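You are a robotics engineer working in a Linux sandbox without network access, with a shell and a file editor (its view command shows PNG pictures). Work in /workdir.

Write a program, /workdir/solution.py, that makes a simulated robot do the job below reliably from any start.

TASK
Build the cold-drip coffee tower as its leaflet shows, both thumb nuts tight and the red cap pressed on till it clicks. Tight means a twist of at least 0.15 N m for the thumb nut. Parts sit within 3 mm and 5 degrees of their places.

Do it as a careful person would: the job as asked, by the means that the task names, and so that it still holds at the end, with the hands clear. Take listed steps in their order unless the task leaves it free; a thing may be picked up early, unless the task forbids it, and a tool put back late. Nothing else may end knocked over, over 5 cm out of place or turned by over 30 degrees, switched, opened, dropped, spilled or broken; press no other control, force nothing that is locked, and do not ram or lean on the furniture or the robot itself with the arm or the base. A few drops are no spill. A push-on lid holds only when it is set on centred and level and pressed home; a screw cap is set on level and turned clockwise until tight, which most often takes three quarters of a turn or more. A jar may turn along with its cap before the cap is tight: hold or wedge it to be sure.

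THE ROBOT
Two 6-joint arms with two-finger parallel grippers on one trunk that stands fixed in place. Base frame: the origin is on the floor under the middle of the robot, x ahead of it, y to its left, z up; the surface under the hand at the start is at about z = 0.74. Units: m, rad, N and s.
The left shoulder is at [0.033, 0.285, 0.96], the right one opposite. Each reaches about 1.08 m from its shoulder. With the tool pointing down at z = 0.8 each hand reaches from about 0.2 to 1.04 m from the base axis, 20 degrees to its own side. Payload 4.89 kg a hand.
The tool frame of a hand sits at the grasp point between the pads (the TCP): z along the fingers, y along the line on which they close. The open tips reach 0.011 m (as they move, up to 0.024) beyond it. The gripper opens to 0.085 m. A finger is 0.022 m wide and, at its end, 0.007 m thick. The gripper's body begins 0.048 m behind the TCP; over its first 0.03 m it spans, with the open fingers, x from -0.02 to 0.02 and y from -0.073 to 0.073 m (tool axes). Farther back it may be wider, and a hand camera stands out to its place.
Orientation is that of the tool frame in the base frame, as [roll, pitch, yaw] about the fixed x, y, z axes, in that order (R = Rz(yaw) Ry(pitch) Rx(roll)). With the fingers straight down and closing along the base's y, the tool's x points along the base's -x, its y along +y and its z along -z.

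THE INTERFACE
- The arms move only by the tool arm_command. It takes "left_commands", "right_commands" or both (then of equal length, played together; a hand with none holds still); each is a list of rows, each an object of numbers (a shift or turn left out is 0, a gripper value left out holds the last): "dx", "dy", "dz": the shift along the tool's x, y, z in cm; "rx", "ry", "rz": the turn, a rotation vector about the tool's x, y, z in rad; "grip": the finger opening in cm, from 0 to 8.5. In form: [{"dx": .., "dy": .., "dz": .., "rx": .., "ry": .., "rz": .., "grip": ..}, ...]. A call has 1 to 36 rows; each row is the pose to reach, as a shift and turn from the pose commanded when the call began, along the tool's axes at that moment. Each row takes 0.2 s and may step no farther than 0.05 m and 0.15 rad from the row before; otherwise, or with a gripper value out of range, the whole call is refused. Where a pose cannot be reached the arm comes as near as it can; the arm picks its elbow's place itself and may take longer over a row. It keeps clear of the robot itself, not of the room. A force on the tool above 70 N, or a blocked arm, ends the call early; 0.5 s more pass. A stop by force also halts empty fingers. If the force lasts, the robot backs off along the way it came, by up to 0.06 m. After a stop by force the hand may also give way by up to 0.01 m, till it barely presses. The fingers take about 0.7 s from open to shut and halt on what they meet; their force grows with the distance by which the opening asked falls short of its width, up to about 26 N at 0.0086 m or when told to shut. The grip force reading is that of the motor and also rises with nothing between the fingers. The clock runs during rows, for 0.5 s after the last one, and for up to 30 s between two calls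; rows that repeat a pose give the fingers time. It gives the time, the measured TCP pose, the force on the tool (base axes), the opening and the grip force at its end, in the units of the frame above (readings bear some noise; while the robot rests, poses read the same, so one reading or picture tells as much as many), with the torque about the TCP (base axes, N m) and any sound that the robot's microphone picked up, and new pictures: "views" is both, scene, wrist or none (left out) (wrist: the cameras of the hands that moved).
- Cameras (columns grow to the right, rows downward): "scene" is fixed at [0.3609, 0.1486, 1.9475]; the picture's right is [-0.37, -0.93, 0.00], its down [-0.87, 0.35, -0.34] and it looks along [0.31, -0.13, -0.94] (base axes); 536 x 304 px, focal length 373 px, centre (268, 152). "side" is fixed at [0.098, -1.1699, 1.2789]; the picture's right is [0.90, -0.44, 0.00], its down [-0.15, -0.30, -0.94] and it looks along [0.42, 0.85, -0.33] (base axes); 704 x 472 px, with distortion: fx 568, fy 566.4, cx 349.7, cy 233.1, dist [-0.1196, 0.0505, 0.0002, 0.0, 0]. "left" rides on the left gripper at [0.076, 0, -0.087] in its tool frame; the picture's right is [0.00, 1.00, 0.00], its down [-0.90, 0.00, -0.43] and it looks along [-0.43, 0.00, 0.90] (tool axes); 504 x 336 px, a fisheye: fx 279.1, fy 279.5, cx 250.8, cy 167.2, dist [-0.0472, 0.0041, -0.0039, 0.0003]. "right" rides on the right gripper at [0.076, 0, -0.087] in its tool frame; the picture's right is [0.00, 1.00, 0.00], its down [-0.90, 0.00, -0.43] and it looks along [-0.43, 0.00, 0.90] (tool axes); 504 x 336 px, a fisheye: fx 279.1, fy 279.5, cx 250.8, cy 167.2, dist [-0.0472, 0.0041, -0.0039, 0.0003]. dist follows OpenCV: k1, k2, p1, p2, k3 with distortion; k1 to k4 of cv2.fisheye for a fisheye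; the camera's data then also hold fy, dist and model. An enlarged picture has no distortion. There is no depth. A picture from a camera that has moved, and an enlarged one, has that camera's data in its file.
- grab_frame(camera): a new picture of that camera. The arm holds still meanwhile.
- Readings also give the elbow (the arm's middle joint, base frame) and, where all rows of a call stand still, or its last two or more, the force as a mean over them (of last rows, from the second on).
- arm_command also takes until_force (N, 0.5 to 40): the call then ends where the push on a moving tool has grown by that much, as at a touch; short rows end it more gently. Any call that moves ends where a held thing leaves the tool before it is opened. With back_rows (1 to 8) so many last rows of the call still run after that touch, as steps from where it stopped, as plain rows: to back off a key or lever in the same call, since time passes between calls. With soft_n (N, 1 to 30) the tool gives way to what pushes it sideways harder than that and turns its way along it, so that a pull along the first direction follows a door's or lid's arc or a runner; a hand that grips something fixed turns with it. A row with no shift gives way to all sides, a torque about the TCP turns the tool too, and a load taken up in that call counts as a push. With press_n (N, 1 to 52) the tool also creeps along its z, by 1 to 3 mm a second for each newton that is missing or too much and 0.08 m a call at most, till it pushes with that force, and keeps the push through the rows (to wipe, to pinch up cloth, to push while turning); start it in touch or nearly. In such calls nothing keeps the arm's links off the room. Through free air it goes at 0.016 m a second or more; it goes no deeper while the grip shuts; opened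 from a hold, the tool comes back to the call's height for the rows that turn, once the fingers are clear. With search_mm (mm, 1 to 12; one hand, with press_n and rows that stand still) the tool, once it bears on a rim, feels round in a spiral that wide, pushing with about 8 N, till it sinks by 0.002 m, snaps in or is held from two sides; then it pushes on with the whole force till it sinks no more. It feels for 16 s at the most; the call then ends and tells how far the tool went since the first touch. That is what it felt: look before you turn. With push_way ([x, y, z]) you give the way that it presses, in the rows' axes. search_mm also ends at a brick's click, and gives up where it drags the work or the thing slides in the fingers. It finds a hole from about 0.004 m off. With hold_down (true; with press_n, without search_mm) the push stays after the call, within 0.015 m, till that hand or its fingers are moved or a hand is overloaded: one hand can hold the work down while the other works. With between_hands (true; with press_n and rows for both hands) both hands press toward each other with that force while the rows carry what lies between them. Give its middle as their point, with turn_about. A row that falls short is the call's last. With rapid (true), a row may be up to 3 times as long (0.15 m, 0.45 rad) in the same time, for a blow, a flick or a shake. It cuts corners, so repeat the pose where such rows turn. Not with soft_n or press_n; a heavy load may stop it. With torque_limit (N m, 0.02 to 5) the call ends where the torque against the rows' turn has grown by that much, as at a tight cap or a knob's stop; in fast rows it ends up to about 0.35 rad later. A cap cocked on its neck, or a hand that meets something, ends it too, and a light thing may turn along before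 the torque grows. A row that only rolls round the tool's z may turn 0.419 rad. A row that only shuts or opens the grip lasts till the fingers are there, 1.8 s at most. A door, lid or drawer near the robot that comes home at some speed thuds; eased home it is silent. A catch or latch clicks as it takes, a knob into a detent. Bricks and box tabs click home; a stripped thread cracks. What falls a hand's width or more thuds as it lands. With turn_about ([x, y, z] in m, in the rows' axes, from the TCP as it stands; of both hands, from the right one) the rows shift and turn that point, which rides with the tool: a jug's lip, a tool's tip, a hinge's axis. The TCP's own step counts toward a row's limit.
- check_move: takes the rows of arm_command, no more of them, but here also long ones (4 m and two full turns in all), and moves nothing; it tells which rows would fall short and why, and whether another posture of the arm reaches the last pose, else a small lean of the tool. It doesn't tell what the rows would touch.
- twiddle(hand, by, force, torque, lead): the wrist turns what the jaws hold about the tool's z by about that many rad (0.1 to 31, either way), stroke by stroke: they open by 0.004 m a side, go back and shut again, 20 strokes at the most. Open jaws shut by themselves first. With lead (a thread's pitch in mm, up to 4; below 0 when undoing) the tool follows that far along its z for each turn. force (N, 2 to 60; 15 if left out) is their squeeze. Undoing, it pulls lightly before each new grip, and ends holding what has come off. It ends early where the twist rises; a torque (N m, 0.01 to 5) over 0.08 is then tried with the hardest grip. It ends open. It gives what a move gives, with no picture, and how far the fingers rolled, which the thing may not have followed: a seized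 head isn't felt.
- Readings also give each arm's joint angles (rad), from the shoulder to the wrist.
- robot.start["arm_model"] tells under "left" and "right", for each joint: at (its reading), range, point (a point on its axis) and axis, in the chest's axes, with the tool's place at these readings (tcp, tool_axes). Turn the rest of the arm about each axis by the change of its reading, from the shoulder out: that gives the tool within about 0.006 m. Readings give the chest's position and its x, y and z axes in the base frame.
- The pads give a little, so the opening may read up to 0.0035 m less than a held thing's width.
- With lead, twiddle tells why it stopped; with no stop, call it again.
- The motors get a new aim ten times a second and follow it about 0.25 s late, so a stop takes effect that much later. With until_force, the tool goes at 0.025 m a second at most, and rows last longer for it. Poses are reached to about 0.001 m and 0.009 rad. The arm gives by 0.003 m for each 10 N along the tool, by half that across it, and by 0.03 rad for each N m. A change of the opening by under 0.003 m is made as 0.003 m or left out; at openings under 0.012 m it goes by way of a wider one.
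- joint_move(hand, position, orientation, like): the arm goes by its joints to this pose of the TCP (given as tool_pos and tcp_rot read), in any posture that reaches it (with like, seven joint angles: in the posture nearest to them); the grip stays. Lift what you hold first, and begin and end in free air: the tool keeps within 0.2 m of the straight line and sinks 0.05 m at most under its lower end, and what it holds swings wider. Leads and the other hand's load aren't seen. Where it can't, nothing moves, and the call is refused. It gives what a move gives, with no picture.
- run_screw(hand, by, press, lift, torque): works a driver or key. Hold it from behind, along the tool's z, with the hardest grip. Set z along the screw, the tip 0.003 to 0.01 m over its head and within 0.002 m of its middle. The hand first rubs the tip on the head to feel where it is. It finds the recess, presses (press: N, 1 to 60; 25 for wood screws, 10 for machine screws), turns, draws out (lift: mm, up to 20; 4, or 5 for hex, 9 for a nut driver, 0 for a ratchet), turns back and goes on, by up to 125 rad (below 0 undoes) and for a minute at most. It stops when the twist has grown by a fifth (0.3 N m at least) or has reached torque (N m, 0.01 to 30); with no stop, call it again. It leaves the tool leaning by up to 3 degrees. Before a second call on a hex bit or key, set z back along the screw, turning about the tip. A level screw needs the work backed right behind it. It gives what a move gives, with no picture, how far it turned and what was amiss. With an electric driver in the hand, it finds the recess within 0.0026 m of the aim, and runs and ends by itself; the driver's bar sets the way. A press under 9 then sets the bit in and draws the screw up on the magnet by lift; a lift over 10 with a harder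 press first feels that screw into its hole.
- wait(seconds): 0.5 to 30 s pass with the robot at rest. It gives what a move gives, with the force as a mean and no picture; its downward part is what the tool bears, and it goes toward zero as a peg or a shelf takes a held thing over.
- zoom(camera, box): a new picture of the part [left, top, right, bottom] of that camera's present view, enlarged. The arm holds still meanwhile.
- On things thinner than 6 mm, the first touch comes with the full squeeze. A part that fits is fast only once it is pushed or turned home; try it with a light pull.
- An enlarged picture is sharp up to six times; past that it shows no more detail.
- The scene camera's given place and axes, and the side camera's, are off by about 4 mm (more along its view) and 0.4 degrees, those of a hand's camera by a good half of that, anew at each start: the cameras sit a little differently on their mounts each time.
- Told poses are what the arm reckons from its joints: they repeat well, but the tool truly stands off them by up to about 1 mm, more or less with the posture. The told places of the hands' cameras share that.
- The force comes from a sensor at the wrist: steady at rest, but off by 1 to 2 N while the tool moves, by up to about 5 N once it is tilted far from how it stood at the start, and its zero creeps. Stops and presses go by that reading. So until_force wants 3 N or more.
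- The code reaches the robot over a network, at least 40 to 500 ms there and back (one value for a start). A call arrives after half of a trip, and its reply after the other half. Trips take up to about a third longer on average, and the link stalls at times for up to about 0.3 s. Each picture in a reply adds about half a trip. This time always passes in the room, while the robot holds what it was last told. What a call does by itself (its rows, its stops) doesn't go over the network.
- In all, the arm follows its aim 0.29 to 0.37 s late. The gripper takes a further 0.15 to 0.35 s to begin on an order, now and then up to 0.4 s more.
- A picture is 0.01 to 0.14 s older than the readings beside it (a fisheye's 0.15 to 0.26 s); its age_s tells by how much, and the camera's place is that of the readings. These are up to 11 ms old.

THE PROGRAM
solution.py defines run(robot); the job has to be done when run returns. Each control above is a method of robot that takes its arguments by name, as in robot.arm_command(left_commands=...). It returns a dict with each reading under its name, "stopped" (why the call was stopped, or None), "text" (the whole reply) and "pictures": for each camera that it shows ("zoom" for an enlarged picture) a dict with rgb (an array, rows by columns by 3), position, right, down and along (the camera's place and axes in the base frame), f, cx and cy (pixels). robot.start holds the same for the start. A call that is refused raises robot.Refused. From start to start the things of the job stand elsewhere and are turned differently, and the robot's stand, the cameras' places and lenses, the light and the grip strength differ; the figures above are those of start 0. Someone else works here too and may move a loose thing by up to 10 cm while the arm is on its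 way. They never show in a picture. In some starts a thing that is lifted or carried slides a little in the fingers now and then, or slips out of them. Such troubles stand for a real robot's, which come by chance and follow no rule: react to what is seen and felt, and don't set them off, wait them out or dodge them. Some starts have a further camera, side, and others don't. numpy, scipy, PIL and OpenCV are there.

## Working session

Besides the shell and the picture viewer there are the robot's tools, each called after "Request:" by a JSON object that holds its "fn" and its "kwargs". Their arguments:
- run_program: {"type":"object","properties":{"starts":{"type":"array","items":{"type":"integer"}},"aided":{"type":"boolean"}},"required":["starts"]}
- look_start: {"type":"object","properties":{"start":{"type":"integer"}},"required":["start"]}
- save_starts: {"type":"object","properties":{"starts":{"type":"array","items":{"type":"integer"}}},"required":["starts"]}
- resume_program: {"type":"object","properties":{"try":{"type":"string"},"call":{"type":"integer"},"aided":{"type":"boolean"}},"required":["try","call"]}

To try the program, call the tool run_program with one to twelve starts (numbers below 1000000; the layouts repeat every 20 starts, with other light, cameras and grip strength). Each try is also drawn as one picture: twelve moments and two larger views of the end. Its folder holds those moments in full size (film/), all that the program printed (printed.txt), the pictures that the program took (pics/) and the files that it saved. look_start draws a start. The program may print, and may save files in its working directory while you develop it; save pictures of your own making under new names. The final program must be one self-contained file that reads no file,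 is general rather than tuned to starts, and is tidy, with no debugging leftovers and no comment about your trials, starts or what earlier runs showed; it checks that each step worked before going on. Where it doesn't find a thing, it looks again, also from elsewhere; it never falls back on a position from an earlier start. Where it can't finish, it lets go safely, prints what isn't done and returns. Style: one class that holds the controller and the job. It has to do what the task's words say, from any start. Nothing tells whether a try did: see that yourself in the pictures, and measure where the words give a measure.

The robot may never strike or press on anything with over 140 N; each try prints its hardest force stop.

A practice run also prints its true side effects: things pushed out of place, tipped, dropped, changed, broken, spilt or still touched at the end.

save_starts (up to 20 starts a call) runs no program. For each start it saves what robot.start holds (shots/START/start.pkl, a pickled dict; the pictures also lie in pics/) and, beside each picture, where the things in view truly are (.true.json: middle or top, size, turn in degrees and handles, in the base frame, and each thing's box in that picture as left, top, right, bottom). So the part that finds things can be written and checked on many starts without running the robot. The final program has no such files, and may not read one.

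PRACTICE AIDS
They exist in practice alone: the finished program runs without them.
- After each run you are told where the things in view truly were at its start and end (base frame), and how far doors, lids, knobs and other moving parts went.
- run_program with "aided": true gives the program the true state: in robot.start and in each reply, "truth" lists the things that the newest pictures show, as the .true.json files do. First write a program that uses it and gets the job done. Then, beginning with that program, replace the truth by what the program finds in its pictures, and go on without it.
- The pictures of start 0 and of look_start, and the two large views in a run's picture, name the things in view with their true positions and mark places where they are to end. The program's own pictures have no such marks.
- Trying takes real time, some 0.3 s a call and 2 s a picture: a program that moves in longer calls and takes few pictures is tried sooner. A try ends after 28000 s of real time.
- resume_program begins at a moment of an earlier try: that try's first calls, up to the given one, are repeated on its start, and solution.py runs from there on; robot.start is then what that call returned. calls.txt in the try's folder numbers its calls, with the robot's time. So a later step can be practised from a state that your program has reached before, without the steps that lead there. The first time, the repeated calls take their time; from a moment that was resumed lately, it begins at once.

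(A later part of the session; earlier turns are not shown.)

```bash
cd /workdir && sed -n 1,420p core.py
```

```text
"""Builds the cold-drip coffee tower of the leaflet, guided by the two hand cameras.

Every part is known by its shape. Its pose comes from laying that shape's edges on enlarged
pictures; grasps and paths are planned on a height map of all things found. Poses are 4 x 4
matrices in the robot's base frame, in metres; shapes are drawn in millimetres.
"""
from collections import Counter
from functools import lru_cache
from itertools import compress, product
from types import SimpleNamespace as Record

import cv2
import numpy as np
from scipy import fft, ndimage, optimize
from scipy.spatial.transform import Rotation

MM = 1e-3
TABLE = 0.74
SIDES = {'left': 1, 'right': -1}
CAMERA = np.array([[0, -0.9026, -0.4305, 0.0755], [1, 0, 0, 0],
                   [0, -0.4305, 0.9026, -0.0877], [0, 0, 0, 1]])
DOWN = np.diag([-1.0, 1, -1, 1])
TIPS = [(0, 0), (0.11, 0), (-0.11, 0), (0, 0.2), (0, -0.2), (0.24, 0), (-0.24, 0)]
CELL, CELLS, CORNER = 0.002, (384, 720), np.array([0.34, -0.68])


def lathed(*profile, x=0, solid=True):
    """A round piece about the upright through x, from (radius, height) pairs."""
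    return Record(round=True, x=x, stretch=0, solid=solid, profile=np.array(profile, float))


def hole(*profile, x=0):
    return lathed(*profile, x=x, solid=False)


def squared(*profile, x=0, stretch=0, solid=True):
    """A square piece or hole from (half width, height) pairs, drawn out along x by stretch."""
    return Record(round=False, x=x, stretch=stretch, solid=solid, profile=np.array(profile, float))


# A piece with one pair only is a line on the surface.
SHAPES = {
    'tray': [squared((133, 0), (133, 12), stretch=30), squared((129.5, 12), stretch=30)],
    'base': [squared((61.5, 8), (61.5, 21.6), stretch=42.5), lathed((37.5, 22), (37.5, 26)), hole((35, 22), (35, 26)),
             *[squared((5.9, 22), (5.9, 43), (4.8, 46), x=x) for x in (74, -74)]],
    'pale shelf': [squared((28.9, 0), (28.9, 12), stretch=63), hole((20.2, 0), (20.2, 12)),
                   *[hole((4.85, 0), (4.85, 12), x=x) for x in (74, -74)]],
    'dark shelf': [squared((28.9, 0), (28.9, 12), stretch=63), hole((17.2, 0), (17.2, 12)),
                   *[squared((6.8, 0), (6.8, 12), x=x, solid=False) for x in (74, -74)]],
    'blue glass': [lathed((19.5, 0), (19.5, 22.8), (28, 22.8), (28, 102)), hole((25, 26), (25, 102))],
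    'amber glass': [lathed((16.5, 0), (16.5, 23.2), (28, 23.2), (28, 88)), hole((25, 26), (25, 88))],
    'lid': [lathed((24.4, 0), (24.4, 8.1), (29, 8.1), (29, 16.8), (27.8, 18)), hole((4.95, 0), (4.95, 18))],
    'collar': [lathed((20.4, 0), (20.4, 8), (24, 8), (25.1, 8.9), (25.1, 17.9), (24.1, 19)),
               hole((9, 0), (9, 14.9), (13, 19))],
    'spreader': [lathed((24.4, 0), (24.4, 6.6), (27.9, 6.6), (27.9, 20)), hole((25.2, 10.2), (25.2, 20)),
                 hole((20.5, 0), (20.5, 7)), *[lathed((ring + side, 10.2)) for ring in (7, 13, 19) for side in (-0.87, 0.87)]],
    'lower post': [squared((11.95, 0), (11.95, 107.9), (6, 107.9), (6, 139.6), (4.5, 142))],
    'upper post': [squared((11.95, 0), (11.95, 100)), lathed((4, 100), (4, 121.6), (3, 123))],
    'cap': [lathed((10.4, 0), (10.4, 13.5), (10.75, 15.4), (9.55, 17.2)), hole((4.5, 0), (4.5, 10))],
    'valve': [lathed((5.4, 0), (5.4, 29), (11, 29), (11, 32.8), (4, 32.8), (4, 128.3), (2.8, 129.7))],
    'nut': [lathed((9, 0), (9, 3.6), (12.65, 3.6), (12.65, 15.1), (12.2, 16)), hole((4.75, 0), (4.75, 16))],
    'filter': [lathed((22.6, 0), (24, 1.4), (24, 4.2), (22.6, 5.8), (2.5, 5.8), (2.5, 45.2), (6.5, 45.2),
                      (6.5, 56.4), (5, 58))],
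    'carafe': [lathed((33.1, 0), (33.1, 46), (24.1, 64.3), (24.1, 80)), lathed((21.1, 80))],
}

# Logarithms of red over green, blue over green and brightness, each against the trays'.
COLOURS = {
    'pale shelf': (0.16, -0.21, -0.1), 'dark shelf': (0.11, -0.03, -0.5),
    'blue glass': (-0.17, 0.2, -0.35), 'amber glass': (0.24, -0.14, -0.55),
    'lid': (0.19, -0.24, -0.25), 'collar': (-0.03, 0.07, -0.85), 'spreader': (-0.01, 0.02, -0.2),
    'lower post': (0.09, -0.1, -0.65), 'upper post': (0.13, -0.21, -0.35),
    'cap': (0.66, 0.05, -0.45), 'valve': (0.13, -0.34, -0.4), 'nut': (0.11, -0.44, -0.4),
    'filter': (-0.01, 0.02, 0.0), 'carafe': (-0.05, 0.02, -0.1),
}

# The width between the fingers, and the heights of the fingertips, the preferred one first.
GRIPS = {
    'pale shelf': (58, 2, 5), 'dark shelf': (58, 2, 5), 'blue glass': (56, 77), 'amber glass': (56, 63),
    'lid': (58, 9.5), 'collar': (50, 9.5), 'spreader': (56, 9.5), 'lower post': (24, 86),
    'upper post': (24, 78), 'cap': (21.5, 5, 9.5), 'valve': (8, 112), 'nut': (25, 5, 9.5),
    'filter': (13, 47), 'carafe': (48, 66.5),
}

# For a thing that has fallen over: its tilt in degrees, and the width and the ends of its handle.
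FALLEN = {
    'blue glass': (90, 56, 35, 95), 'amber glass': (90, 56, 35, 82), 'lid': (80, 58, 8, 17),
    'collar': (80, 50, 9, 18), 'spreader': (80, 56, 7, 20), 'lower post': (90, 24, 25, 100),
    'upper post': (90, 24, 25, 95), 'cap': (90, 21.5, 0, 16), 'valve': (94, 8, 38, 100),
    'nut': (90, 25, 4, 15), 'filter': (108, 5, 9, 41), 'carafe': (90, 66, 5, 45),
}

# How far above its seat a part rests before it is screwed or pressed home.
LEAD_INS = {'nut': 0.0065, 'cap': 0.011}

# The leaflet: the part, the hand, its place along the base, its foot's height, the steps it sits on.
STEPS = [Record(number=number, kind=kind, hand=hand, x=x * MM, z=z * MM, on=on)
         for number, (kind, hand, x, z, *on) in enumerate([
    ('base', None, 0, 0), ('carafe', 'left', 0, 22, 0), ('collar', 'left', 0, 94, 1),
    ('lower post', 'right', 74, 22, 0), ('lower post', 'right', -74, 22, 0),
    ('dark shelf', 'right', 0, 130, 3, 4), ('amber glass', 'left', 0, 120, 5),
    ('filter', 'left', 0, 146, 6), ('spreader', 'left', 0, 201, 6),
    ('upper post', 'right', 74, 142, 3), ('upper post', 'right', -74, 142, 4),
    ('pale shelf', 'right', 0, 242, 9, 10), ('nut', 'right', 74, 254, 9), ('nut', 'right', -74, 254, 10),
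    ('blue glass', 'left', 0, 232, 11), ('valve', 'left', 0, 230, 14), ('lid', 'left', 0, 326, 14, 15),
    ('cap', 'right', 0, 348, 15)])]


def shift(x=0.0, y=0.0, z=0.0):
    pose = np.eye(4)
    pose[:3, 3] = x, y, z
    return pose


def turn(x=0.0, y=0.0, z=0.0):
    pose = np.eye(4)
    pose[:3, :3] = Rotation.from_rotvec([x, y, z]).as_matrix()
    return pose


def nudged(pose, change):
    """The pose shifted by change[:3] and turned about its origin by change[3:], in base axes."""
    moved = turn(*change[3:]) @ pose
    moved[:3, 3] = pose[:3, 3] + change[:3]
    return moved


def difference(pose, origin):
    """The change that nudges origin to pose."""
    spin = Rotation.from_matrix(pose[:3, :3] @ origin[:3, :3].T).as_rotvec()
    return np.r_[pose[:3, 3] - origin[:3, 3], spin]


def carried(pose, points):
    """Points of a pose's own frame in the outer one; pose may be a stack of poses."""
    return points @ np.swapaxes(pose[..., :3, :3], -1, -2) + pose[..., None, :3, 3]


def hand_pose(point, heading, lean=0.0):
    """A tool that points down at point, camera behind, its fingers leaning toward heading."""
    return shift(*point) @ turn(z=heading) @ turn(y=-lean) @ DOWN


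def fingertip(opening):
    """How far the fingertips reach beyond the tool point at this opening."""
    return np.sqrt(0.0572 ** 2 - (opening / 2 - 0.005) ** 2) - 0.0321


def hand_boxes(opening):
    """Low and high corners of the boxes that make up a hand, in the tool frame."""
    half, end = opening / 2 / MM, fingertip(opening) / MM
    finger = np.array([[(-11, half, end - 38), (11, half + 7, end)],
                       [(-8, half + 7, end - 38), (8, half + 14, end - 6)],
                       [(-14, half, end - 60), (14, half + 31, end - 40)]])
    body = [[(-20, -72, -95), (20, 72, -48)], [(-53, -38, -190), (38, 38, -88)],
            [(38, -15, -130), (97, 15, -88)], [(-60, -60, -300), (60, 60, -190)]]
    return np.sort(np.vstack([finger, finger * [1, -1, 1], body]), axis=1) * MM


@lru_cache
def hand_points(opening):
    """Points all over a hand's surface, in the tool frame."""
    points = []
    for low, high in hand_boxes(opening):
        step = np.clip(np.max(high - low) / 12, 0.003, 0.008)
        axes = [np.linspace(a, b, int((b - a) / step) + 2) for a, b in zip(low, high)]
        grid = np.stack(np.meshgrid(*axes), -1).reshape(-1, 3)
        points.append(grid[((grid == low) | (grid == high)).any(1)])
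    return np.vstack(points)


def stroke(start, end, step):
    """Points along a straight edge, each with the edge's direction."""
    span = np.subtract(end, start)
    count = int(np.linalg.norm(span) / step) + 1
    points = start + (np.arange(count)[:, None] + 0.5) / count * span
    return np.c_[points, np.tile(span / (np.linalg.norm(span) + 1e-9), (count, 1))]


def corners(piece, radius, z):
    return [(piece.x + a * (radius + piece.stretch), b * radius, z)
            for a, b in ((1, 1), (-1, 1), (-1, -1), (1, -1))]


def girdle(piece, radius, z, step):
    """Points round a piece at one height, each with the edge's direction."""
    if not piece.round:
        ends = corners(piece, radius, z)
        return np.vstack([stroke(ends[i - 1], ends[i], step) for i in range(4)])
    angle = np.linspace(0, 2 * np.pi, max(12, int(2 * np.pi * radius / step)), endpoint=False)
    cos, sin = np.cos(angle), np.sin(angle)
    return np.c_[piece.x + radius * cos, radius * sin, 0 * cos + z, -sin, cos, 0 * cos]


@lru_cache
def surface(kind, step):
    """Points all over a kind of thing, step millimetres apart, in metres."""
    rings = []
    for piece in SHAPES[kind]:
        line = np.vstack([(0, piece.profile[0, 1]), piece.profile, (0, piece.profile[-1, 1])])
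        for start, end in zip(line, line[1:]):
            for radius, z in np.linspace(start, end, int(np.hypot(*(end - start)) / step) + 2):
                rings.append(girdle(piece, radius, z, step)[:, :3])
    return np.vstack(rings) * MM


def cells_of(points):
    """Where points lie in the maps of the table."""
    cells = np.clip(np.rint((points[..., :2] - CORNER) / CELL), 0, np.subtract(CELLS, 1)).astype(int)
    return cells[..., 0], cells[..., 1]


def widened(heights, cells):
    return cv2.dilate(heights, cv2.getStructuringElement(cv2.MORPH_ELLIPSE, (2 * cells + 1,) * 2))


def headroom(heights, poses, points):
    """How far the points stay above a map of heights, for each pose that carries them."""
    points = carried(poses, points)
    return (points[..., 2] - heights[cells_of(points)]).min(-1)


def spins(kind):
    """The turns about its upright that leave a kind of thing looking the same."""
    piece = SHAPES[kind][0]
    count = 24 if piece.round else 2 if piece.stretch else 4
    return np.array([turn(z=2 * np.pi * i / count) for i in range(count)])


def grips(kind):
    """The ways to hold a kind of thing: cost, tool pose in its frame, width and opening."""
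    width, *tips = np.array(GRIPS[kind]) * MM
    leans = [0] if kind in ('filter', 'nut') else [0, -0.25, 0.25, -0.5, 0.5, -0.75]
    offsets = [0, 0.02, -0.02, 0.04, -0.04, 0.055, -0.055] if 'shelf' in kind else [0]
    holds = [(4 * abs(lean) + 2 * lean + 60 * abs(x), width, x, 0, lean) for lean, x in product(leans, offsets)]
    if 'shelf' in kind:
        # With no room on one side, a finger goes into the middle hole.
        inner = np.sqrt(SHAPES[kind][1].profile[0, 0] ** 2 - 11 ** 2) * MM
        holds += [(7, width / 2 - inner, 0, side * (width / 2 + inner) / 2, 0) for side in (1, -1)]
    return [Record(cost=cost + rank + 2 * (gap < 0.01), width=width, opening=width + gap,
                   pose=hand_pose([x, y, tip + 0.011 * abs(lean)], 0, lean) @ shift(z=-fingertip(width)))
            for cost, width, x, y, lean in holds for rank, tip in enumerate(tips) for gap in (0.014, 0.008)]


@lru_cache
def side_grips(kind):
    """Like grips, for a thing that lies on its side or on its head."""
    if kind not in FALLEN:
        return []
    width, low, high = np.array(FALLEN[kind][1:]) * MM
    handle = np.outer(np.arange(low, high, MM), [0, 0, 1])
    boxes = hand_boxes(width + 0.004) + np.outer([-2, 2], [MM, 0, MM])
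    found = []
    for lean, place, depth in product((0.65, 0.8, 0.95, 1.25, 1.57, 1.9, 2.2, 2.35, 2.5, np.pi),
                                      np.linspace(low - 0.008, high + 0.008, 7), np.arange(-1, 15, 3) * MM):
        pose = hand_pose([0, 0, place], 0, lean) @ shift(z=depth - fingertip(width))
        points = carried(np.linalg.inv(pose), surface(kind, 3))[:, None]
        x, _, z = carried(np.linalg.inv(pose), handle).T
        held = handle[(abs(x) < 0.01) & (z < fingertip(width) - MM), 2]
        if len(held) >= 6 and not ((points > boxes[:, 0]) & (points < boxes[:, 1])).all(2).any():
            cost = 0.25 * max(18 - len(held), 0) + 40 * abs(held.mean() - handle[:, 2].mean()) - 60 * depth + 1
            found += [Record(cost=cost + 2 * (gap < 0.01), pose=pose, width=width, opening=width + gap)
                      for gap in (0.014, 0.008)]
    return found


def tilts(kind):
    """The tilts at which a kind of thing can rest: upright, on its side, on its head."""
    if kind not in FALLEN:
        return [0.0]
    tilt, width, *_ = FALLEN[kind]
    return [0.0, np.radians(tilt), np.pi][:3 if SHAPES[kind][0].round and width > 20 else 2]


def settled(kind, pose, level):
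    """The pose, raised or lowered till the thing's lowest point is at this level."""
    return shift(z=level - carried(pose, surface(kind, 5))[:, 2].min()) @ pose


def rests(kind, tilt, level):
    """A kind of thing at rest over the origin, in all the headings that show it differently."""
    piece, points = SHAPES[kind][0], carried(turn(y=tilt), surface(kind, 5))
    pose = settled(kind, shift(x=-(points[:, 0].min() + points[:, 0].max()) / 2) @ turn(y=tilt), level)
    step = np.clip(0.008 / np.ptp(points[:, :2], axis=0).max(), 0.035, 0.14)
    period = 2 * np.pi if 0 < tilt < np.pi else step if piece.round else 2 * np.pi / len(spins(kind))
    return [turn(z=heading) @ pose for heading in np.arange(0, period, step)]


def rocked(kind, pose, along, across):
    """The resting pose tipped about its middle, along and across its heading."""
    points, sideways = carried(pose, surface(kind, 5)), pose[:3, 1]
    middle = shift(*points.mean(0))
    tipped = middle @ turn(*along * sideways + across * np.cross(sideways, [0, 0, 1])) @ np.linalg.inv(middle)
    return settled(kind, tipped @ pose, points[:, 2].min())


def spans(boxes, eye, points):
    """Where the lines from the eye (0) to the points (1) enter and leave each box."""
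    crossings = (boxes - eye) / (points - eye + 1e-12)[:, None, None]
    return crossings.min(2).max(2), crossings.max(2).min(2)


def hides(shape, points, eye):
    """Which points lie behind the shape for this eye; all in its own frame, in millimetres."""
    half, top = shape[0].profile[:, 0].max(), max(piece.profile[-1, 1] for piece in shape)
    box = np.array([[-half - shape[0].stretch, -half, 0], [half + shape[0].stretch, half, top]])
    entry, leave = spans(box[None], eye, points)
    entry, leave = np.maximum(entry, 0), np.minimum(leave, 1)
    marks = leave + (entry - leave) * np.r_[0.004, 0.01, 0.02, np.linspace(0.035, 0.98, 34)]
    x, y, z = np.moveaxis(eye + (points - eye)[:, None] * marks[..., None], 2, 0)
    filled = np.zeros(x.shape, bool)
    for piece in shape:
        radii, heights = piece.profile.T
        if len(radii) > 1:
            skin = 0.12 if piece.solid else -0.12
            along = abs(x - piece.x) - piece.stretch
            out = np.hypot(along, y) if piece.round else np.maximum(along, abs(y))
            wall = np.interp(z, heights + 1e-6 * np.arange(len(radii)), radii)
            filled[(out < wall - skin) & (z > heights[0] + skin) & (z < heights[-1] - skin)] = piece.solid
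    return (filled & (entry < leave)).any(1)


def outline(shape, eye, step):
    """The edges that this eye sees of a shape: points in metres, and their directions."""
    edges = []
    for piece in shape:
        edges += [girdle(piece, radius, z, step) for radius, z in piece.profile]
        for (r0, z0), (r1, z1) in zip(piece.profile, piece.profile[1:]):
            if z1 - z0 < 3.5 or not piece.solid:
                continue
            if not piece.round:
                edges += [stroke(a, b, step)
                          for a, b in zip(corners(piece, r0, z0), corners(piece, r1, z1))]
                continue
            away = np.hypot(eye[0] - piece.x, eye[1]) + 1e-6
            cosine = (r0 + (r1 - r0) * (eye[2] - z0) / (z1 - z0)) / away
            for side in (1, -1) if abs(cosine) < 1 else ():
                angle = np.arctan2(eye[1], eye[0] - piece.x) + side * np.arccos(cosine)
                cos, sin = np.cos(angle), np.sin(angle)
                edges.append(stroke((piece.x + r0 * cos, r0 * sin, z0),
                                    (piece.x + r1 * cos, r1 * sin, z1), step))
    edges = np.vstack(edges)
    edges = edges[~hides(shape, edges[:, :3], eye)]
    return edges[:, :3] * MM, edges[:, 3:]


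def best_slide(motion, strengths, reach):
    """The level shift within reach that lays most edge points on edges of the pictures."""
    width = strengths.shape[1] // 2
    pixels = max(1.5, width / 20)
    blurred = ndimage.gaussian_filter1d(np.pad(strengths, ((0, 0), (1, 1))), 0.6 * pixels, axis=1)
    blurred[:, [0, -1]] = 0
    count = int(reach * np.percentile(abs(motion[:, :2]), 90) / pixels) + 1
    slides = np.stack(np.meshgrid(*[np.linspace(-reach, reach, 2 * count + 1)] * 2), -1).reshape(-1, 2)
    columns = np.clip(np.rint(slides @ motion[:, :2].T).astype(int) + width + 1, 0, 2 * width + 2)
    scores = blurred[np.arange(len(blurred)), columns].sum(1) * (1 - 0.1 * ((slides / reach) ** 2).sum(1))
    return np.r_[slides[scores.argmax()], 0, 0, 0, 0]


def fisheye(tool, points):
    """Roughly where the camera of a hand at this pose shows the points."""
    rays = carried(np.linalg.inv(tool @ CAMERA), points)
    out = np.hypot(rays[:, 0], rays[:, 1]) + 1e-9
    angle = np.arctan2(out, rays[:, 2])
    return rays[:, :2] * (279.3 * angle * (1 - 0.047 * angle ** 2) / out)[:, None] + [251, 167]


def arm_state(hand, poses):
    """The arm's spare reach, its wrist's roll and points of its wrist at these tool poses."""
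    side, along = SIDES[hand], poses[..., :3, 2]
    shoulder = np.array([0.06, 0.42 * side, 0.96])
    wrist = poses[..., :3, 3] - 0.242 * along - shoulder
    span = np.maximum(np.hypot(wrist[..., 0], wrist[..., 1]), 0.14)
    plane = np.arctan2(wrist[..., 1], wrist[..., 0]) + side * np.arcsin(0.134 / span)
    across = np.stack([-np.sin(plane), np.cos(plane), 0 * plane], -1)
    link = np.cross(along, across)
    link /= np.linalg.norm(link, axis=-1, keepdims=True)
    joints = np.stack([wrist - 0.1 * link + offset * side * across for offset in (0, 0.067, 0.134)], -2)
    return Record(spare=0.817 - np.linalg.norm(joints[..., 2, :], axis=-1), joints=joints + shoulder,
                  roll=np.arctan2((poses[..., :3, 1] * link).sum(-1), -(poses[..., :3, 0] * link).sum(-1)))


def reachable(hand, poses, margin=0.012):
    arm = arm_state(hand, poses)
    return (arm.spare > margin) & (abs(arm.roll) < 3.02 - 10 * margin)


def wrist_room(heights, hand, poses):
    """How far the wrist stays above a map of heights at these tool poses."""
    below = np.array([(x, y, -2.4) for x in range(-2, 3) for y in range(-2, 3)]) * 0.025
    points = arm_state(hand, poses).joints[..., None, :] + below
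    return (points[..., 2] - heights[cells_of(points)]).min((-2, -1))


class TowerBuilder:
    """The controller and the job. A step that goes wrong raises RuntimeError and is tried again."""

    def __init__(self, robot):
        self.robot = robot
        self.readings = dict(robot.start)
        self.mounts = {hand: np.eye(4) for hand in SIDES}
        self.tints = {hand: np.zeros(3) for hand in SIDES}
        self.trays = []
        self.things = []
        self.tower = {}
        self.last_seen = {}
        self.bumps = np.zeros((0, 3))
        self.mistakes = []
        self.sounds = []
        self.load = None

    # ---- The robot ----

    def call(self, control, **arguments):
        reply = getattr(self.robot, control)(**arguments)
        self.readings.update(reply)
        self.sounds += [line for line in reply['text'].splitlines() if line.startswith('heard')]
        load = self.load
        if load:
            load.part.pose = self.tool(load.hand) @ load.offset
```

```bash
cd /workdir && sed -n 420,800p core.py
```

```text
            load.part.pose = self.tool(load.hand) @ load.offset
            if 'left the tool' in str(reply.get('stopped')) or self.opening(load.hand) < 0.4 * load.width:
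                self.load = None
                self.forget(load.part)
                raise RuntimeError('it slipped out of the fingers')
        return reply

    def tool(self, hand):
        pose = shift(*self.readings[hand + '_tool_pos'])
        pose[:3, :3] = Rotation.from_euler('xyz', self.readings[hand + '_tcp_rot']).as_matrix()
        return pose

    def opening(self, hand):
        return float(np.clip(self.readings[hand + '_grip_width'], 0, 0.085))

    def follow(self, hand, poses, opening=None, **options):
        """Moves the tool through the poses, a row each; gives the reason if it was stopped."""
        start = self.tool(hand)
        for first in range(0, len(poses), 22):
            back, rows = np.linalg.inv(start), []
            for start in poses[first:first + 22]:
                step = difference(back @ start, np.eye(4)) * [100, 100, 100, 1, 1, 1]
                rows.append(dict(zip(('dx', 'dy', 'dz', 'rx', 'ry', 'rz'), map(float, step))))
                if opening is not None:
                    rows[-1]['grip'] = float(opening * 100)
            stopped = self.call('arm_command', **{hand + '_commands': rows}, **options)['stopped']
            if stopped:
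                return stopped
        return None

    def line(self, hand, goal):
        """Poses straight from the tool to goal, rolling the way round that the wrist allows."""
        start = self.tool(hand)
        change = start[:3, :3].T @ goal[:3, :3]
        roll = np.arctan2(change[1, 0] - change[0, 1], change[0, 0] + change[1, 1])
        way = difference(goal @ turn(z=-roll), start)
        for roll in (roll, roll - np.copysign(2 * np.pi, roll)):
            count = int(max(np.linalg.norm(way[:3]) * 100, np.linalg.norm(way[3:]) * 20, abs(roll) * 20))
            poses = np.array([nudged(start, way * t) @ turn(z=roll * t)
                              for t in np.linspace(0, 1, count + 2)])
            if abs(np.diff(arm_state(hand, poses).roll)).max() < np.pi:
                break
        return poses

    def glide(self, hand, poses, opening=None):
        """Runs along densely set poses, easing in and out."""
        poses = [self.tool(hand), *poses[1:]]
        steps = np.array([difference(b, a) for a, b in zip(poses, poses[1:])])
        rows = np.maximum(np.linalg.norm(steps[:, :3], axis=1) / 0.04,
                          np.linalg.norm(steps[:, 3:], axis=1) / 0.125)
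        passed = np.r_[0, np.cumsum(rows + 1e-9)]
        count = int(np.ceil(passed[-1])) + 2
        pace = np.minimum(np.minimum(np.arange(count) + 1, np.arange(count, 0, -1)), 2.5)
        marks = np.interp(np.cumsum(pace) / pace.sum() * passed[-1], passed, np.arange(len(poses)))
        marks = np.minimum(marks, len(steps) - 1e-9)
        stopped = self.follow(hand, [nudged(poses[int(m)], steps[int(m)] * (m % 1)) for m in marks], opening)
        if stopped:
            raise RuntimeError(stopped)

    def move(self, hand, goal, opening=None):
        self.glide(hand, self.line(hand, goal), opening)

    def rise(self, hand, height):
        self.move(hand, shift(z=height) @ self.tool(hand))

    def feel(self, hand, goal, step=0.004, force=4.5):
        """Goes straight to goal in short steps, but no farther than the first touch, which it tells."""
        start = self.tool(hand)
        way = difference(goal, start)
        count = int(max(np.linalg.norm(way[:3]) / step, np.linalg.norm(way[3:]) / 0.04)) + 1
        return self.follow(hand, [nudged(start, way * (i + 1) / count) for i in range(count)], until_force=force)

    def press(self, hand, force, **options):
        """Presses straight down for two seconds."""
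        down = [float(value) for value in -self.tool(hand)[2, :3]]
        self.follow(hand, [self.tool(hand)] * 10, press_n=force, push_way=down, **options)

    def grip(self, hand, opening):
        self.follow(hand, [self.tool(hand)], opening)

    def bulk(self, hand, opening):
        """Points all over the hand and what it holds, in the tool frame."""
        points = hand_points(round(opening, 3))
        if self.load and self.load.hand == hand:
            return np.vstack([points, carried(self.load.offset, surface(self.load.part.kind, 4))])
        return points

    def obstacles(self, spared=None):
        """A map of the heights of all that stands on the table, with the leaflet behind the trays."""
        held = self.load and self.load.part
        trays = self.heights(self.trays)
        trays[cv2.erode(trays, np.ones((5, 5))) > TABLE + 0.005] = TABLE + 0.004
        heights = np.maximum(trays, self.heights([thing for thing in self.things
                                                  if thing is not spared and thing is not held]))
        np.maximum.at(heights, cells_of(self.bumps), self.bumps[:, 2].astype(np.float32))
        behind = CORNER[0] + np.arange(CELLS[0]) * CELL - max((tray.pose[0, 3] for tray in self.trays), default=1)
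        return np.maximum(heights, TABLE + np.minimum(1.5 * (behind - 0.21), 0.26)[:, None]).astype(np.float32)

    def travel(self, hand, goal, opening=None):
        """Takes the hand over everything to goal, or to a safe height above it."""
        heights = np.maximum(widened(self.obstacles(), 7), TABLE + 0.11) + 0.015
        points = self.bulk(hand, max(opening or 0, self.opening(hand)))
        straight = self.line(hand, goal)
        count = np.arange(len(straight))
        inward = np.array([0.06, 0.42 * SIDES[hand]]) - straight[:, :2, 3]
        for bow in (0, 0.06, 0.12, 0.2):
            poses = straight.copy()
            poses[:, :2, 3] += inward * bow * np.sin(np.pi * count / count[-1])[:, None]
            room = np.minimum(headroom(heights, poses, points), wrist_room(heights, hand, poses))
            safe = poses[:, 2, 3] - np.minimum(room, 0)
            crest = np.minimum(np.maximum.accumulate(safe), np.maximum.accumulate(safe[::-1])[::-1])
            poses[:, 2, 3] = (crest - 0.015 * np.maximum(abs(count - count[:, None]) - 2, 0)).max(1)
            if reachable(hand, poses[1:-1], 0.003).all():
                break
        climb, drop = poses[0, 2, 3] - straight[0, 2, 3], poses[-1, 2, 3] - safe[-1]
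        if climb > 0.002:
            self.rise(hand, climb)
        self.glide(hand, poses, opening)
        if drop > 0.002:
            self.rise(hand, -drop)

    def park(self, hand):
        goal = hand_pose([0.45, 0.45 * SIDES[hand], 1.1], 0)
        if np.linalg.norm(difference(self.tool(hand), goal)) > 0.03:
            self.travel(hand, goal, 0.085)

    def make_way(self, hand):
        """Parks the other hand."""
        self.park(next(other for other in SIDES if other != hand))

    # ---- Pictures ----

    def enlarge(self, hand, box):
        picture = self.call('zoom', camera=hand, box=[float(edge) for edge in box])['pictures']['zoom']
        return self.view(hand, picture)

    def view(self, hand, picture):
        told = shift(*picture['position'])
        axes = np.array([picture['right'], picture['down'], picture['along']]).T
        told[:3, :3] = Rotation.from_matrix(axes).as_matrix()
        lens = np.array([[picture['f'], 0, picture['cx'] - 0.5],
                         [0, picture.get('fy', picture['f']), picture['cy'] - 0.5], [0, 0, 1]])
        image = cv2.GaussianBlur(np.log(np.asarray(picture['rgb'], np.float32) + 25), (0, 0), 0.9)
        grain = 2.2 * np.percentile(np.linalg.norm(np.diff(cv2.blur(image, (1, 7)), axis=1), axis=2), 40) + 0.001
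        return Record(hand=hand, told=told, lens=lens, image=image, grain=grain,
                      white=np.percentile(image[::4, ::4].mean(2), 80),
                      tool=self.tool(hand), opening=self.opening(hand))

    def look(self, hand, *things):
        """An enlarged picture that takes in these things."""
        pixels = fisheye(self.tool(hand), np.vstack([carried(thing.pose, surface(thing.kind, 10)) for thing in things]))
        low, high = np.clip([pixels.min(0), pixels.max(0)], 0, [504, 336])
        half = np.minimum(max(np.max(high - low) / 2 + 12, 42), [252, 168])
        middle = np.clip((low + high) / 2, half, [504, 336] - half)
        return self.enlarge(hand, np.r_[middle - half, middle + half])

    def circle(self, hand, things, stations=((0.09, -0.9), (0.09, 0.9))):
        """Pictures of the things from stations above them, each a distance and a roll of the hand."""
        self.make_way(hand)
        points = np.vstack([carried(thing.pose, surface(thing.kind, 5)) for thing in things])
        aim, views = [*points[:, :2].mean(0), points[:, 2].max()], []
        outward = np.arctan2(aim[1] - 0.42 * SIDES[hand], aim[0] - 0.06)
        for distance, roll in stations:
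            poses = np.array([hand_pose(aim, outward, lean) @ shift(z=-distance) @ turn(z=roll)
                              for lean in np.arange(0, 0.8, 0.1)])
            self.travel(hand, poses[np.r_[reachable(hand, poses[:-1]), True].argmax()], 0.085)
            views.append(self.look(hand, *things))
        return views

    def camera(self, view):
        return view.told @ self.mounts[view.hand]

    def project(self, view, points):
        rays = carried(np.linalg.inv(self.camera(view)), points) @ view.lens.T
        return rays[:, :2] / np.maximum(rays[:, 2:], 1e-6)

    def visible(self, thing, eye, tool, opening, step):
        """The edges of a thing that neither the fingers nor other things hide from the eye."""
        own_eye = carried(np.linalg.inv(thing.pose), eye[None])[0]
        points, ways = outline(SHAPES[thing.kind], own_eye / MM, step)
        points, ways = carried(thing.pose, points), ways @ thing.pose[:3, :3].T
        local = carried(np.linalg.inv(tool), np.vstack([points, eye]))
        entry, leave = spans(hand_boxes(opening)[:7], local[-1], local[:-1])
        hidden = ((entry < leave) & (entry < 0.995) & (leave > 0)).any(1)
        for other in self.things:
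            near = np.linalg.norm(other.pose[:2, 3] - thing.pose[:2, 3]) < 0.25
            if near and other is not thing:
                local = carried(np.linalg.inv(other.pose), np.vstack([points, eye])) / MM
                hidden |= hides(SHAPES[other.kind], local[:-1], local[-1])
        return points[~hidden], ways[~hidden]

    def edges(self, view, thing, width):
        """Looks across each edge of the thing in a picture, width pixels to either side.

        Gives how far each edge point moves as the thing is nudged, in pixels, and the offsets
        and strengths of the picture's own edges there.
        """
        eye = self.camera(view)[:3, 3]
        step = max(0.8, 7 * np.linalg.norm(thing.pose[:3, 3] - eye) / view.lens[0, 0] / MM)
        points, ways = self.visible(thing, eye, view.tool, view.opening, step)
        pixels = self.project(view, points)
        inside = ((pixels > 3) & (pixels < np.array(view.image.shape[1::-1]) - 4)).all(1)
        if inside.sum() < 12:
            return None
        points, ways, pixels = points[inside], ways[inside], pixels[inside]
        slopes = np.stack([self.project(view, points + axis * 1e-4) - pixels for axis in np.eye(3)], 2) / 1e-4
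        along = np.einsum('nij,nj->ni', slopes, ways)
        along /= np.linalg.norm(along, axis=1)[:, None] + 1e-9
        across = along[:, ::-1] * [-1, 1]
        motion = np.einsum('ni,nij->nj', across, slopes)
        probes = pixels[:, None] + across[:, None] * np.arange(-width - 1.5, width + 2)[:, None]
        colours = sum(cv2.remap(view.image, (probes + along[:, None] * k).astype(np.float32), None,
                                cv2.INTER_LINEAR, borderMode=cv2.BORDER_REPLICATE) for k in (-3, -1, 1, 3))
        contrast = np.linalg.norm(np.diff(colours / 4, axis=1), axis=2)
        before, at, after = contrast[:, :-2], contrast[:, 1:-1], contrast[:, 2:]
        strengths = np.clip(1 - view.grain / (at + 1e-9), 0, 1) * (at >= before) * (at > after)
        fraction = 0.5 * (before - after) / np.minimum(before - 2 * at + after, -1e-9)
        offsets = np.arange(-width, width + 1) + np.clip(fraction, -0.5, 0.5)
        return np.c_[motion, np.cross(points - thing.pose[:3, 3], motion)], offsets, strengths

    def fit(self, thing, views, reach, spread):
        """Lays the thing's edges on the pictures, looking up to reach aside of its pose.

        spread tells how far its height and its tilt may be off. Updates the pose and gives the
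        share of the edges that the pictures confirm.
        """
        expected = thing.pose
        stiffness = np.array([0.02, 0.02, spread[0], spread[1], spread[1], 0.1]) ** -2.0
        for stage in range(3):
            scale = max(view.lens[0, 0] / np.linalg.norm(view.told[:3, 3] - expected[:3, 3]) for view in views)
            width = int(reach * scale * 1.3) + 4
            found = [edges for edges in (self.edges(view, thing, width) for view in views) if edges]
            if not found:
                thing.pose = expected
                return 0.0
            motion, offsets, strengths = map(np.vstack, zip(*found))
            change = best_slide(motion, strengths, reach) if stage < 2 else np.zeros(6)
            drift = difference(thing.pose, expected)
            for blur in np.geomspace(max(width / 8, 2), 0.8, 10):
                weights = strengths * np.exp(-0.5 * ((offsets - (motion @ change)[:, None]) / blur) ** 2)
                total = weights.sum(1)
                trust = motion.T * (total / (total + 0.25) * 30 / len(total))
                targets = (weights * offsets).sum(1) / (total + 1e-9)
                change = np.linalg.solve(trust @ motion + np.diag(stiffness), trust @ targets - stiffness * drift)
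            thing.pose = nudged(thing.pose, change)
            reach /= 3
        near = abs(offsets - (motion @ change)[:, None]) < 1.3
        return float(np.minimum((strengths * near).max(1) / 0.4, 1).mean())

    def best_fit(self, thing, views, reach, spread, starts):
        """Like fit, for the best of several poses to start from; the first keeps its tilt if it can."""
        results = []
        for thing.pose in (starts[0], *starts):
            quality = self.fit(thing, views, reach, (spread[0], spread[1] if results else spread[1] / 8))
            results.append((quality - 0.015 * min(len(results), 2), quality, thing.pose))
        _, quality, thing.pose = max(results, key=lambda result: result[0])
        return quality

    def confirm(self, thing, views, reach, spread, starts=()):
        """Tells whether the pictures show the thing near its pose, and refines the pose if so."""
        before = thing.pose
        shown = self.best_fit(thing, views, reach, spread, [before, *starts]) > 0.48
        if not shown:
            thing.pose = before
        return shown

    # ---- Finding things ----

    def chart(self, views):
        """The edges of the pictures that no known thing explains, as they would lie on the table."""
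        layers = []
        for view in views:
            camera = self.camera(view)
            corner = camera[:2, 3] - 0.42
            plane = np.array([[0, MM, corner[0]], [MM, 0, corner[1]], [0, 0, TABLE], [0, 0, 1]])
            mapping = view.lens @ np.linalg.inv(camera)[:3] @ plane
            flat, seen = (cv2.warpPerspective(image, mapping, (840, 840), flags=cv2.WARP_INVERSE_MAP | cv2.INTER_LINEAR)
                          for image in (view.image, np.ones(view.image.shape[:2], np.float32)))
            seen = cv2.erode(seen, np.ones((7, 7))) > 0.99
            dx, dy = cv2.Sobel(flat, -1, 0, 1), cv2.Sobel(flat, -1, 1, 0)
            power = (dx * dx + dy * dy).sum(2)
            weight = seen / (power + 12 * np.median(power[seen]) + 1e-4)
            known = np.zeros(weight.shape, np.uint8)
            for thing in self.trays + self.things:
                rays = self.visible(thing, camera[:3, 3], view.tool, view.opening, 1.5)[0] - camera[:3, 3]
                spots = rays[:, :2] / rays[:, 2:] * (TABLE - camera[2, 3]) + 0.42
                known[tuple(np.clip(np.rint(spots / MM), 0, 839).astype(int).T)] = 1
            weight *= 1 - widened(known, 2)
            layer = np.dstack([(dx * dx - dy * dy).sum(2) * weight, 2 * (dx * dy).sum(2) * weight, seen])
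            layers.append((camera[:3, 3], cv2.GaussianBlur(layer.astype(np.float32), (0, 0), 1.0)))
        return Record(views=views, layers=layers, spectra={})

    def spectrum(self, chart, level):
        """The spectrum of all the pictures' edges, taken to lie this many cells above the table."""
        if level not in chart.spectra:
            total = 0
            for eye, layer in chart.layers:
                grow = (eye[2] - TABLE) / (eye[2] - TABLE - level * CELL)
                start = ((CORNER - eye[:2]) * grow + 0.42) / MM
                mapping = np.array([[grow * CELL / MM, 0, start[1]], [0, grow * CELL / MM, start[0]]])
                total = total + cv2.warpAffine(layer, mapping, CELLS[::-1], flags=cv2.WARP_INVERSE_MAP | cv2.INTER_LINEAR)
            chart.spectra[level] = fft.fft2((total[..., 0] + 1j * total[..., 1]) / np.maximum(total[..., 2], 1))
        return chart.spectra[level]

    def guesses(self, chart, kind, rests, count):
        """The poses at which a shape's edges best match the chart, from its resting poses."""
        best, choice = np.zeros(CELLS), np.zeros(CELLS, int)
        for number, rest in enumerate(rests):
            points, ways = outline(SHAPES[kind], np.linalg.inv(rest)[:3, 2] * 2000 + [0.1, 0, 0], 1.0)
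            points, ways = carried(rest, points), ways @ rest[:3, :3].T
            cells = np.rint((points - [0, 0, TABLE]) / CELL).astype(int)
            cells[:, 2] = cells[:, 2] // 2 * 2
            normals = (ways[:, 1] - 1j * ways[:, 0]) ** 2
            total = 0
            for level in np.unique(cells[abs(normals) > 0.5, 2]):
                stencil, here = np.zeros(CELLS, np.complex64), cells[:, 2] == level
                np.add.at(stencil, tuple(cells[here, :2].T), normals[here])
                total = total + self.spectrum(chart, level) * fft.fft2(stencil).conj()
            match = fft.ifft2(total).real / abs(normals).sum()
            choice[match > best] = number
            best = np.maximum(best, match)
        peaks = np.argwhere(best == ndimage.maximum_filter(best, 9))
        peaks = peaks[np.argsort(-best[tuple(peaks.T)])[:count]]
        return [(best[tuple(peak)], shift(*(CORNER + peak * CELL)) @ rests[choice[tuple(peak)]]) for peak in peaks]

    def heights(self, things):
        """A map of how high these things stand."""
        heights = np.full(CELLS, TABLE, np.float32)
        for thing in things:
            points = carried(thing.pose, surface(thing.kind, 1.4))
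            np.maximum.at(heights, cells_of(points), points[:, 2].astype(np.float32))
        return heights

    def colour(self, views, thing):
        """The thing's colour as in COLOURS, or None if no picture shows it."""
        points, found = carried(thing.pose, surface(thing.kind, 5)), []
        for view in views:
            pixels = np.rint(self.project(view, points)).astype(int)
            pixels = pixels[((pixels >= 0) & (pixels < view.image.shape[1::-1])).all(1)]
            if len(pixels) > 0.3 * len(points):
                red, green, blue = np.median(view.image[pixels[:, 1], pixels[:, 0]], 0)
                found.append([red - green, blue - green, (red + green + blue) / 3 - view.white]
                             - self.tints[view.hand])
        return np.median(found, 0) if found else None

    def find(self, chart, kind, tilt, level):
        """The best match for a kind of thing that rests at this tilt and level, or None."""
        others, ranked = self.heights(self.things), []
        for match, pose in self.guesses(chart, kind, rests(kind, tilt, level), 30):
            thing, points = Record(kind=kind, pose=pose), carried(pose, surface(kind, 5))
            low, colour = points[points[:, 2] < level + 0.01], self.colour(chart.views, thing)
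            if colour is not None and (others[cells_of(low)] > low[:, 2] + 0.006).mean() < 0.25:
                unlike = np.sum(((colour - COLOURS[kind]) / [0.06, 0.06, 0.2]) ** 2)
                away = np.linalg.norm(pose[:2, 3] - self.last_seen.get(kind, pose)[:2, 3])
                ranked.append((match / (1 + unlike / 8) ** 2 / (1 + (away / 0.2) ** 2), thing))
        ranked.sort(key=lambda entry: -entry[0])
        found = []
        for match, thing in ranked[:4]:
            if match > 0.5 * ranked[0][0]:
                starts = [rocked(kind, thing.pose, *tip) for tip in TIPS]
                quality = self.best_fit(thing, self.showing(chart.views, thing), 0.007, (0.004, 0.06), starts)
                thing.score = match ** 0.5 * quality ** 2
                if thing.score > 0.1 and not self.is_mistake(thing):
                    found.append(thing)
        return max(found, key=lambda thing: thing.score, default=None)

    def is_mistake(self, thing):
        """Tells whether a close look has already shown that nothing of the kind lies like this."""
        return any(other.kind == thing.kind and abs(other.pose[:3, 3] - thing.pose[:3, 3]).max() < 0.006
                   and other.pose[:3, 2] @ thing.pose[:3, 2] > 0.98 for other in self.mistakes)

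    def showing(self, views, thing, share=0.15):
        """The pictures that take in at least this share of the thing."""
        points = carried(thing.pose, surface(thing.kind, 10))
        return [view for view in views if (abs(self.project(view, points) / view.image.shape[1::-1] - 0.5)
                                           < 0.5).all(1).mean() > share]

    def find_trays(self, chart):
        """Finds the two trays, whose colour also tells each camera's tint."""
        guesses = [pose for _, pose in self.guesses(chart, 'tray', rests('tray', 0, TABLE), 30)]
        other = max(guesses, key=lambda pose: abs(pose[1, 3] - guesses[0][1, 3]) > 0.3)
```

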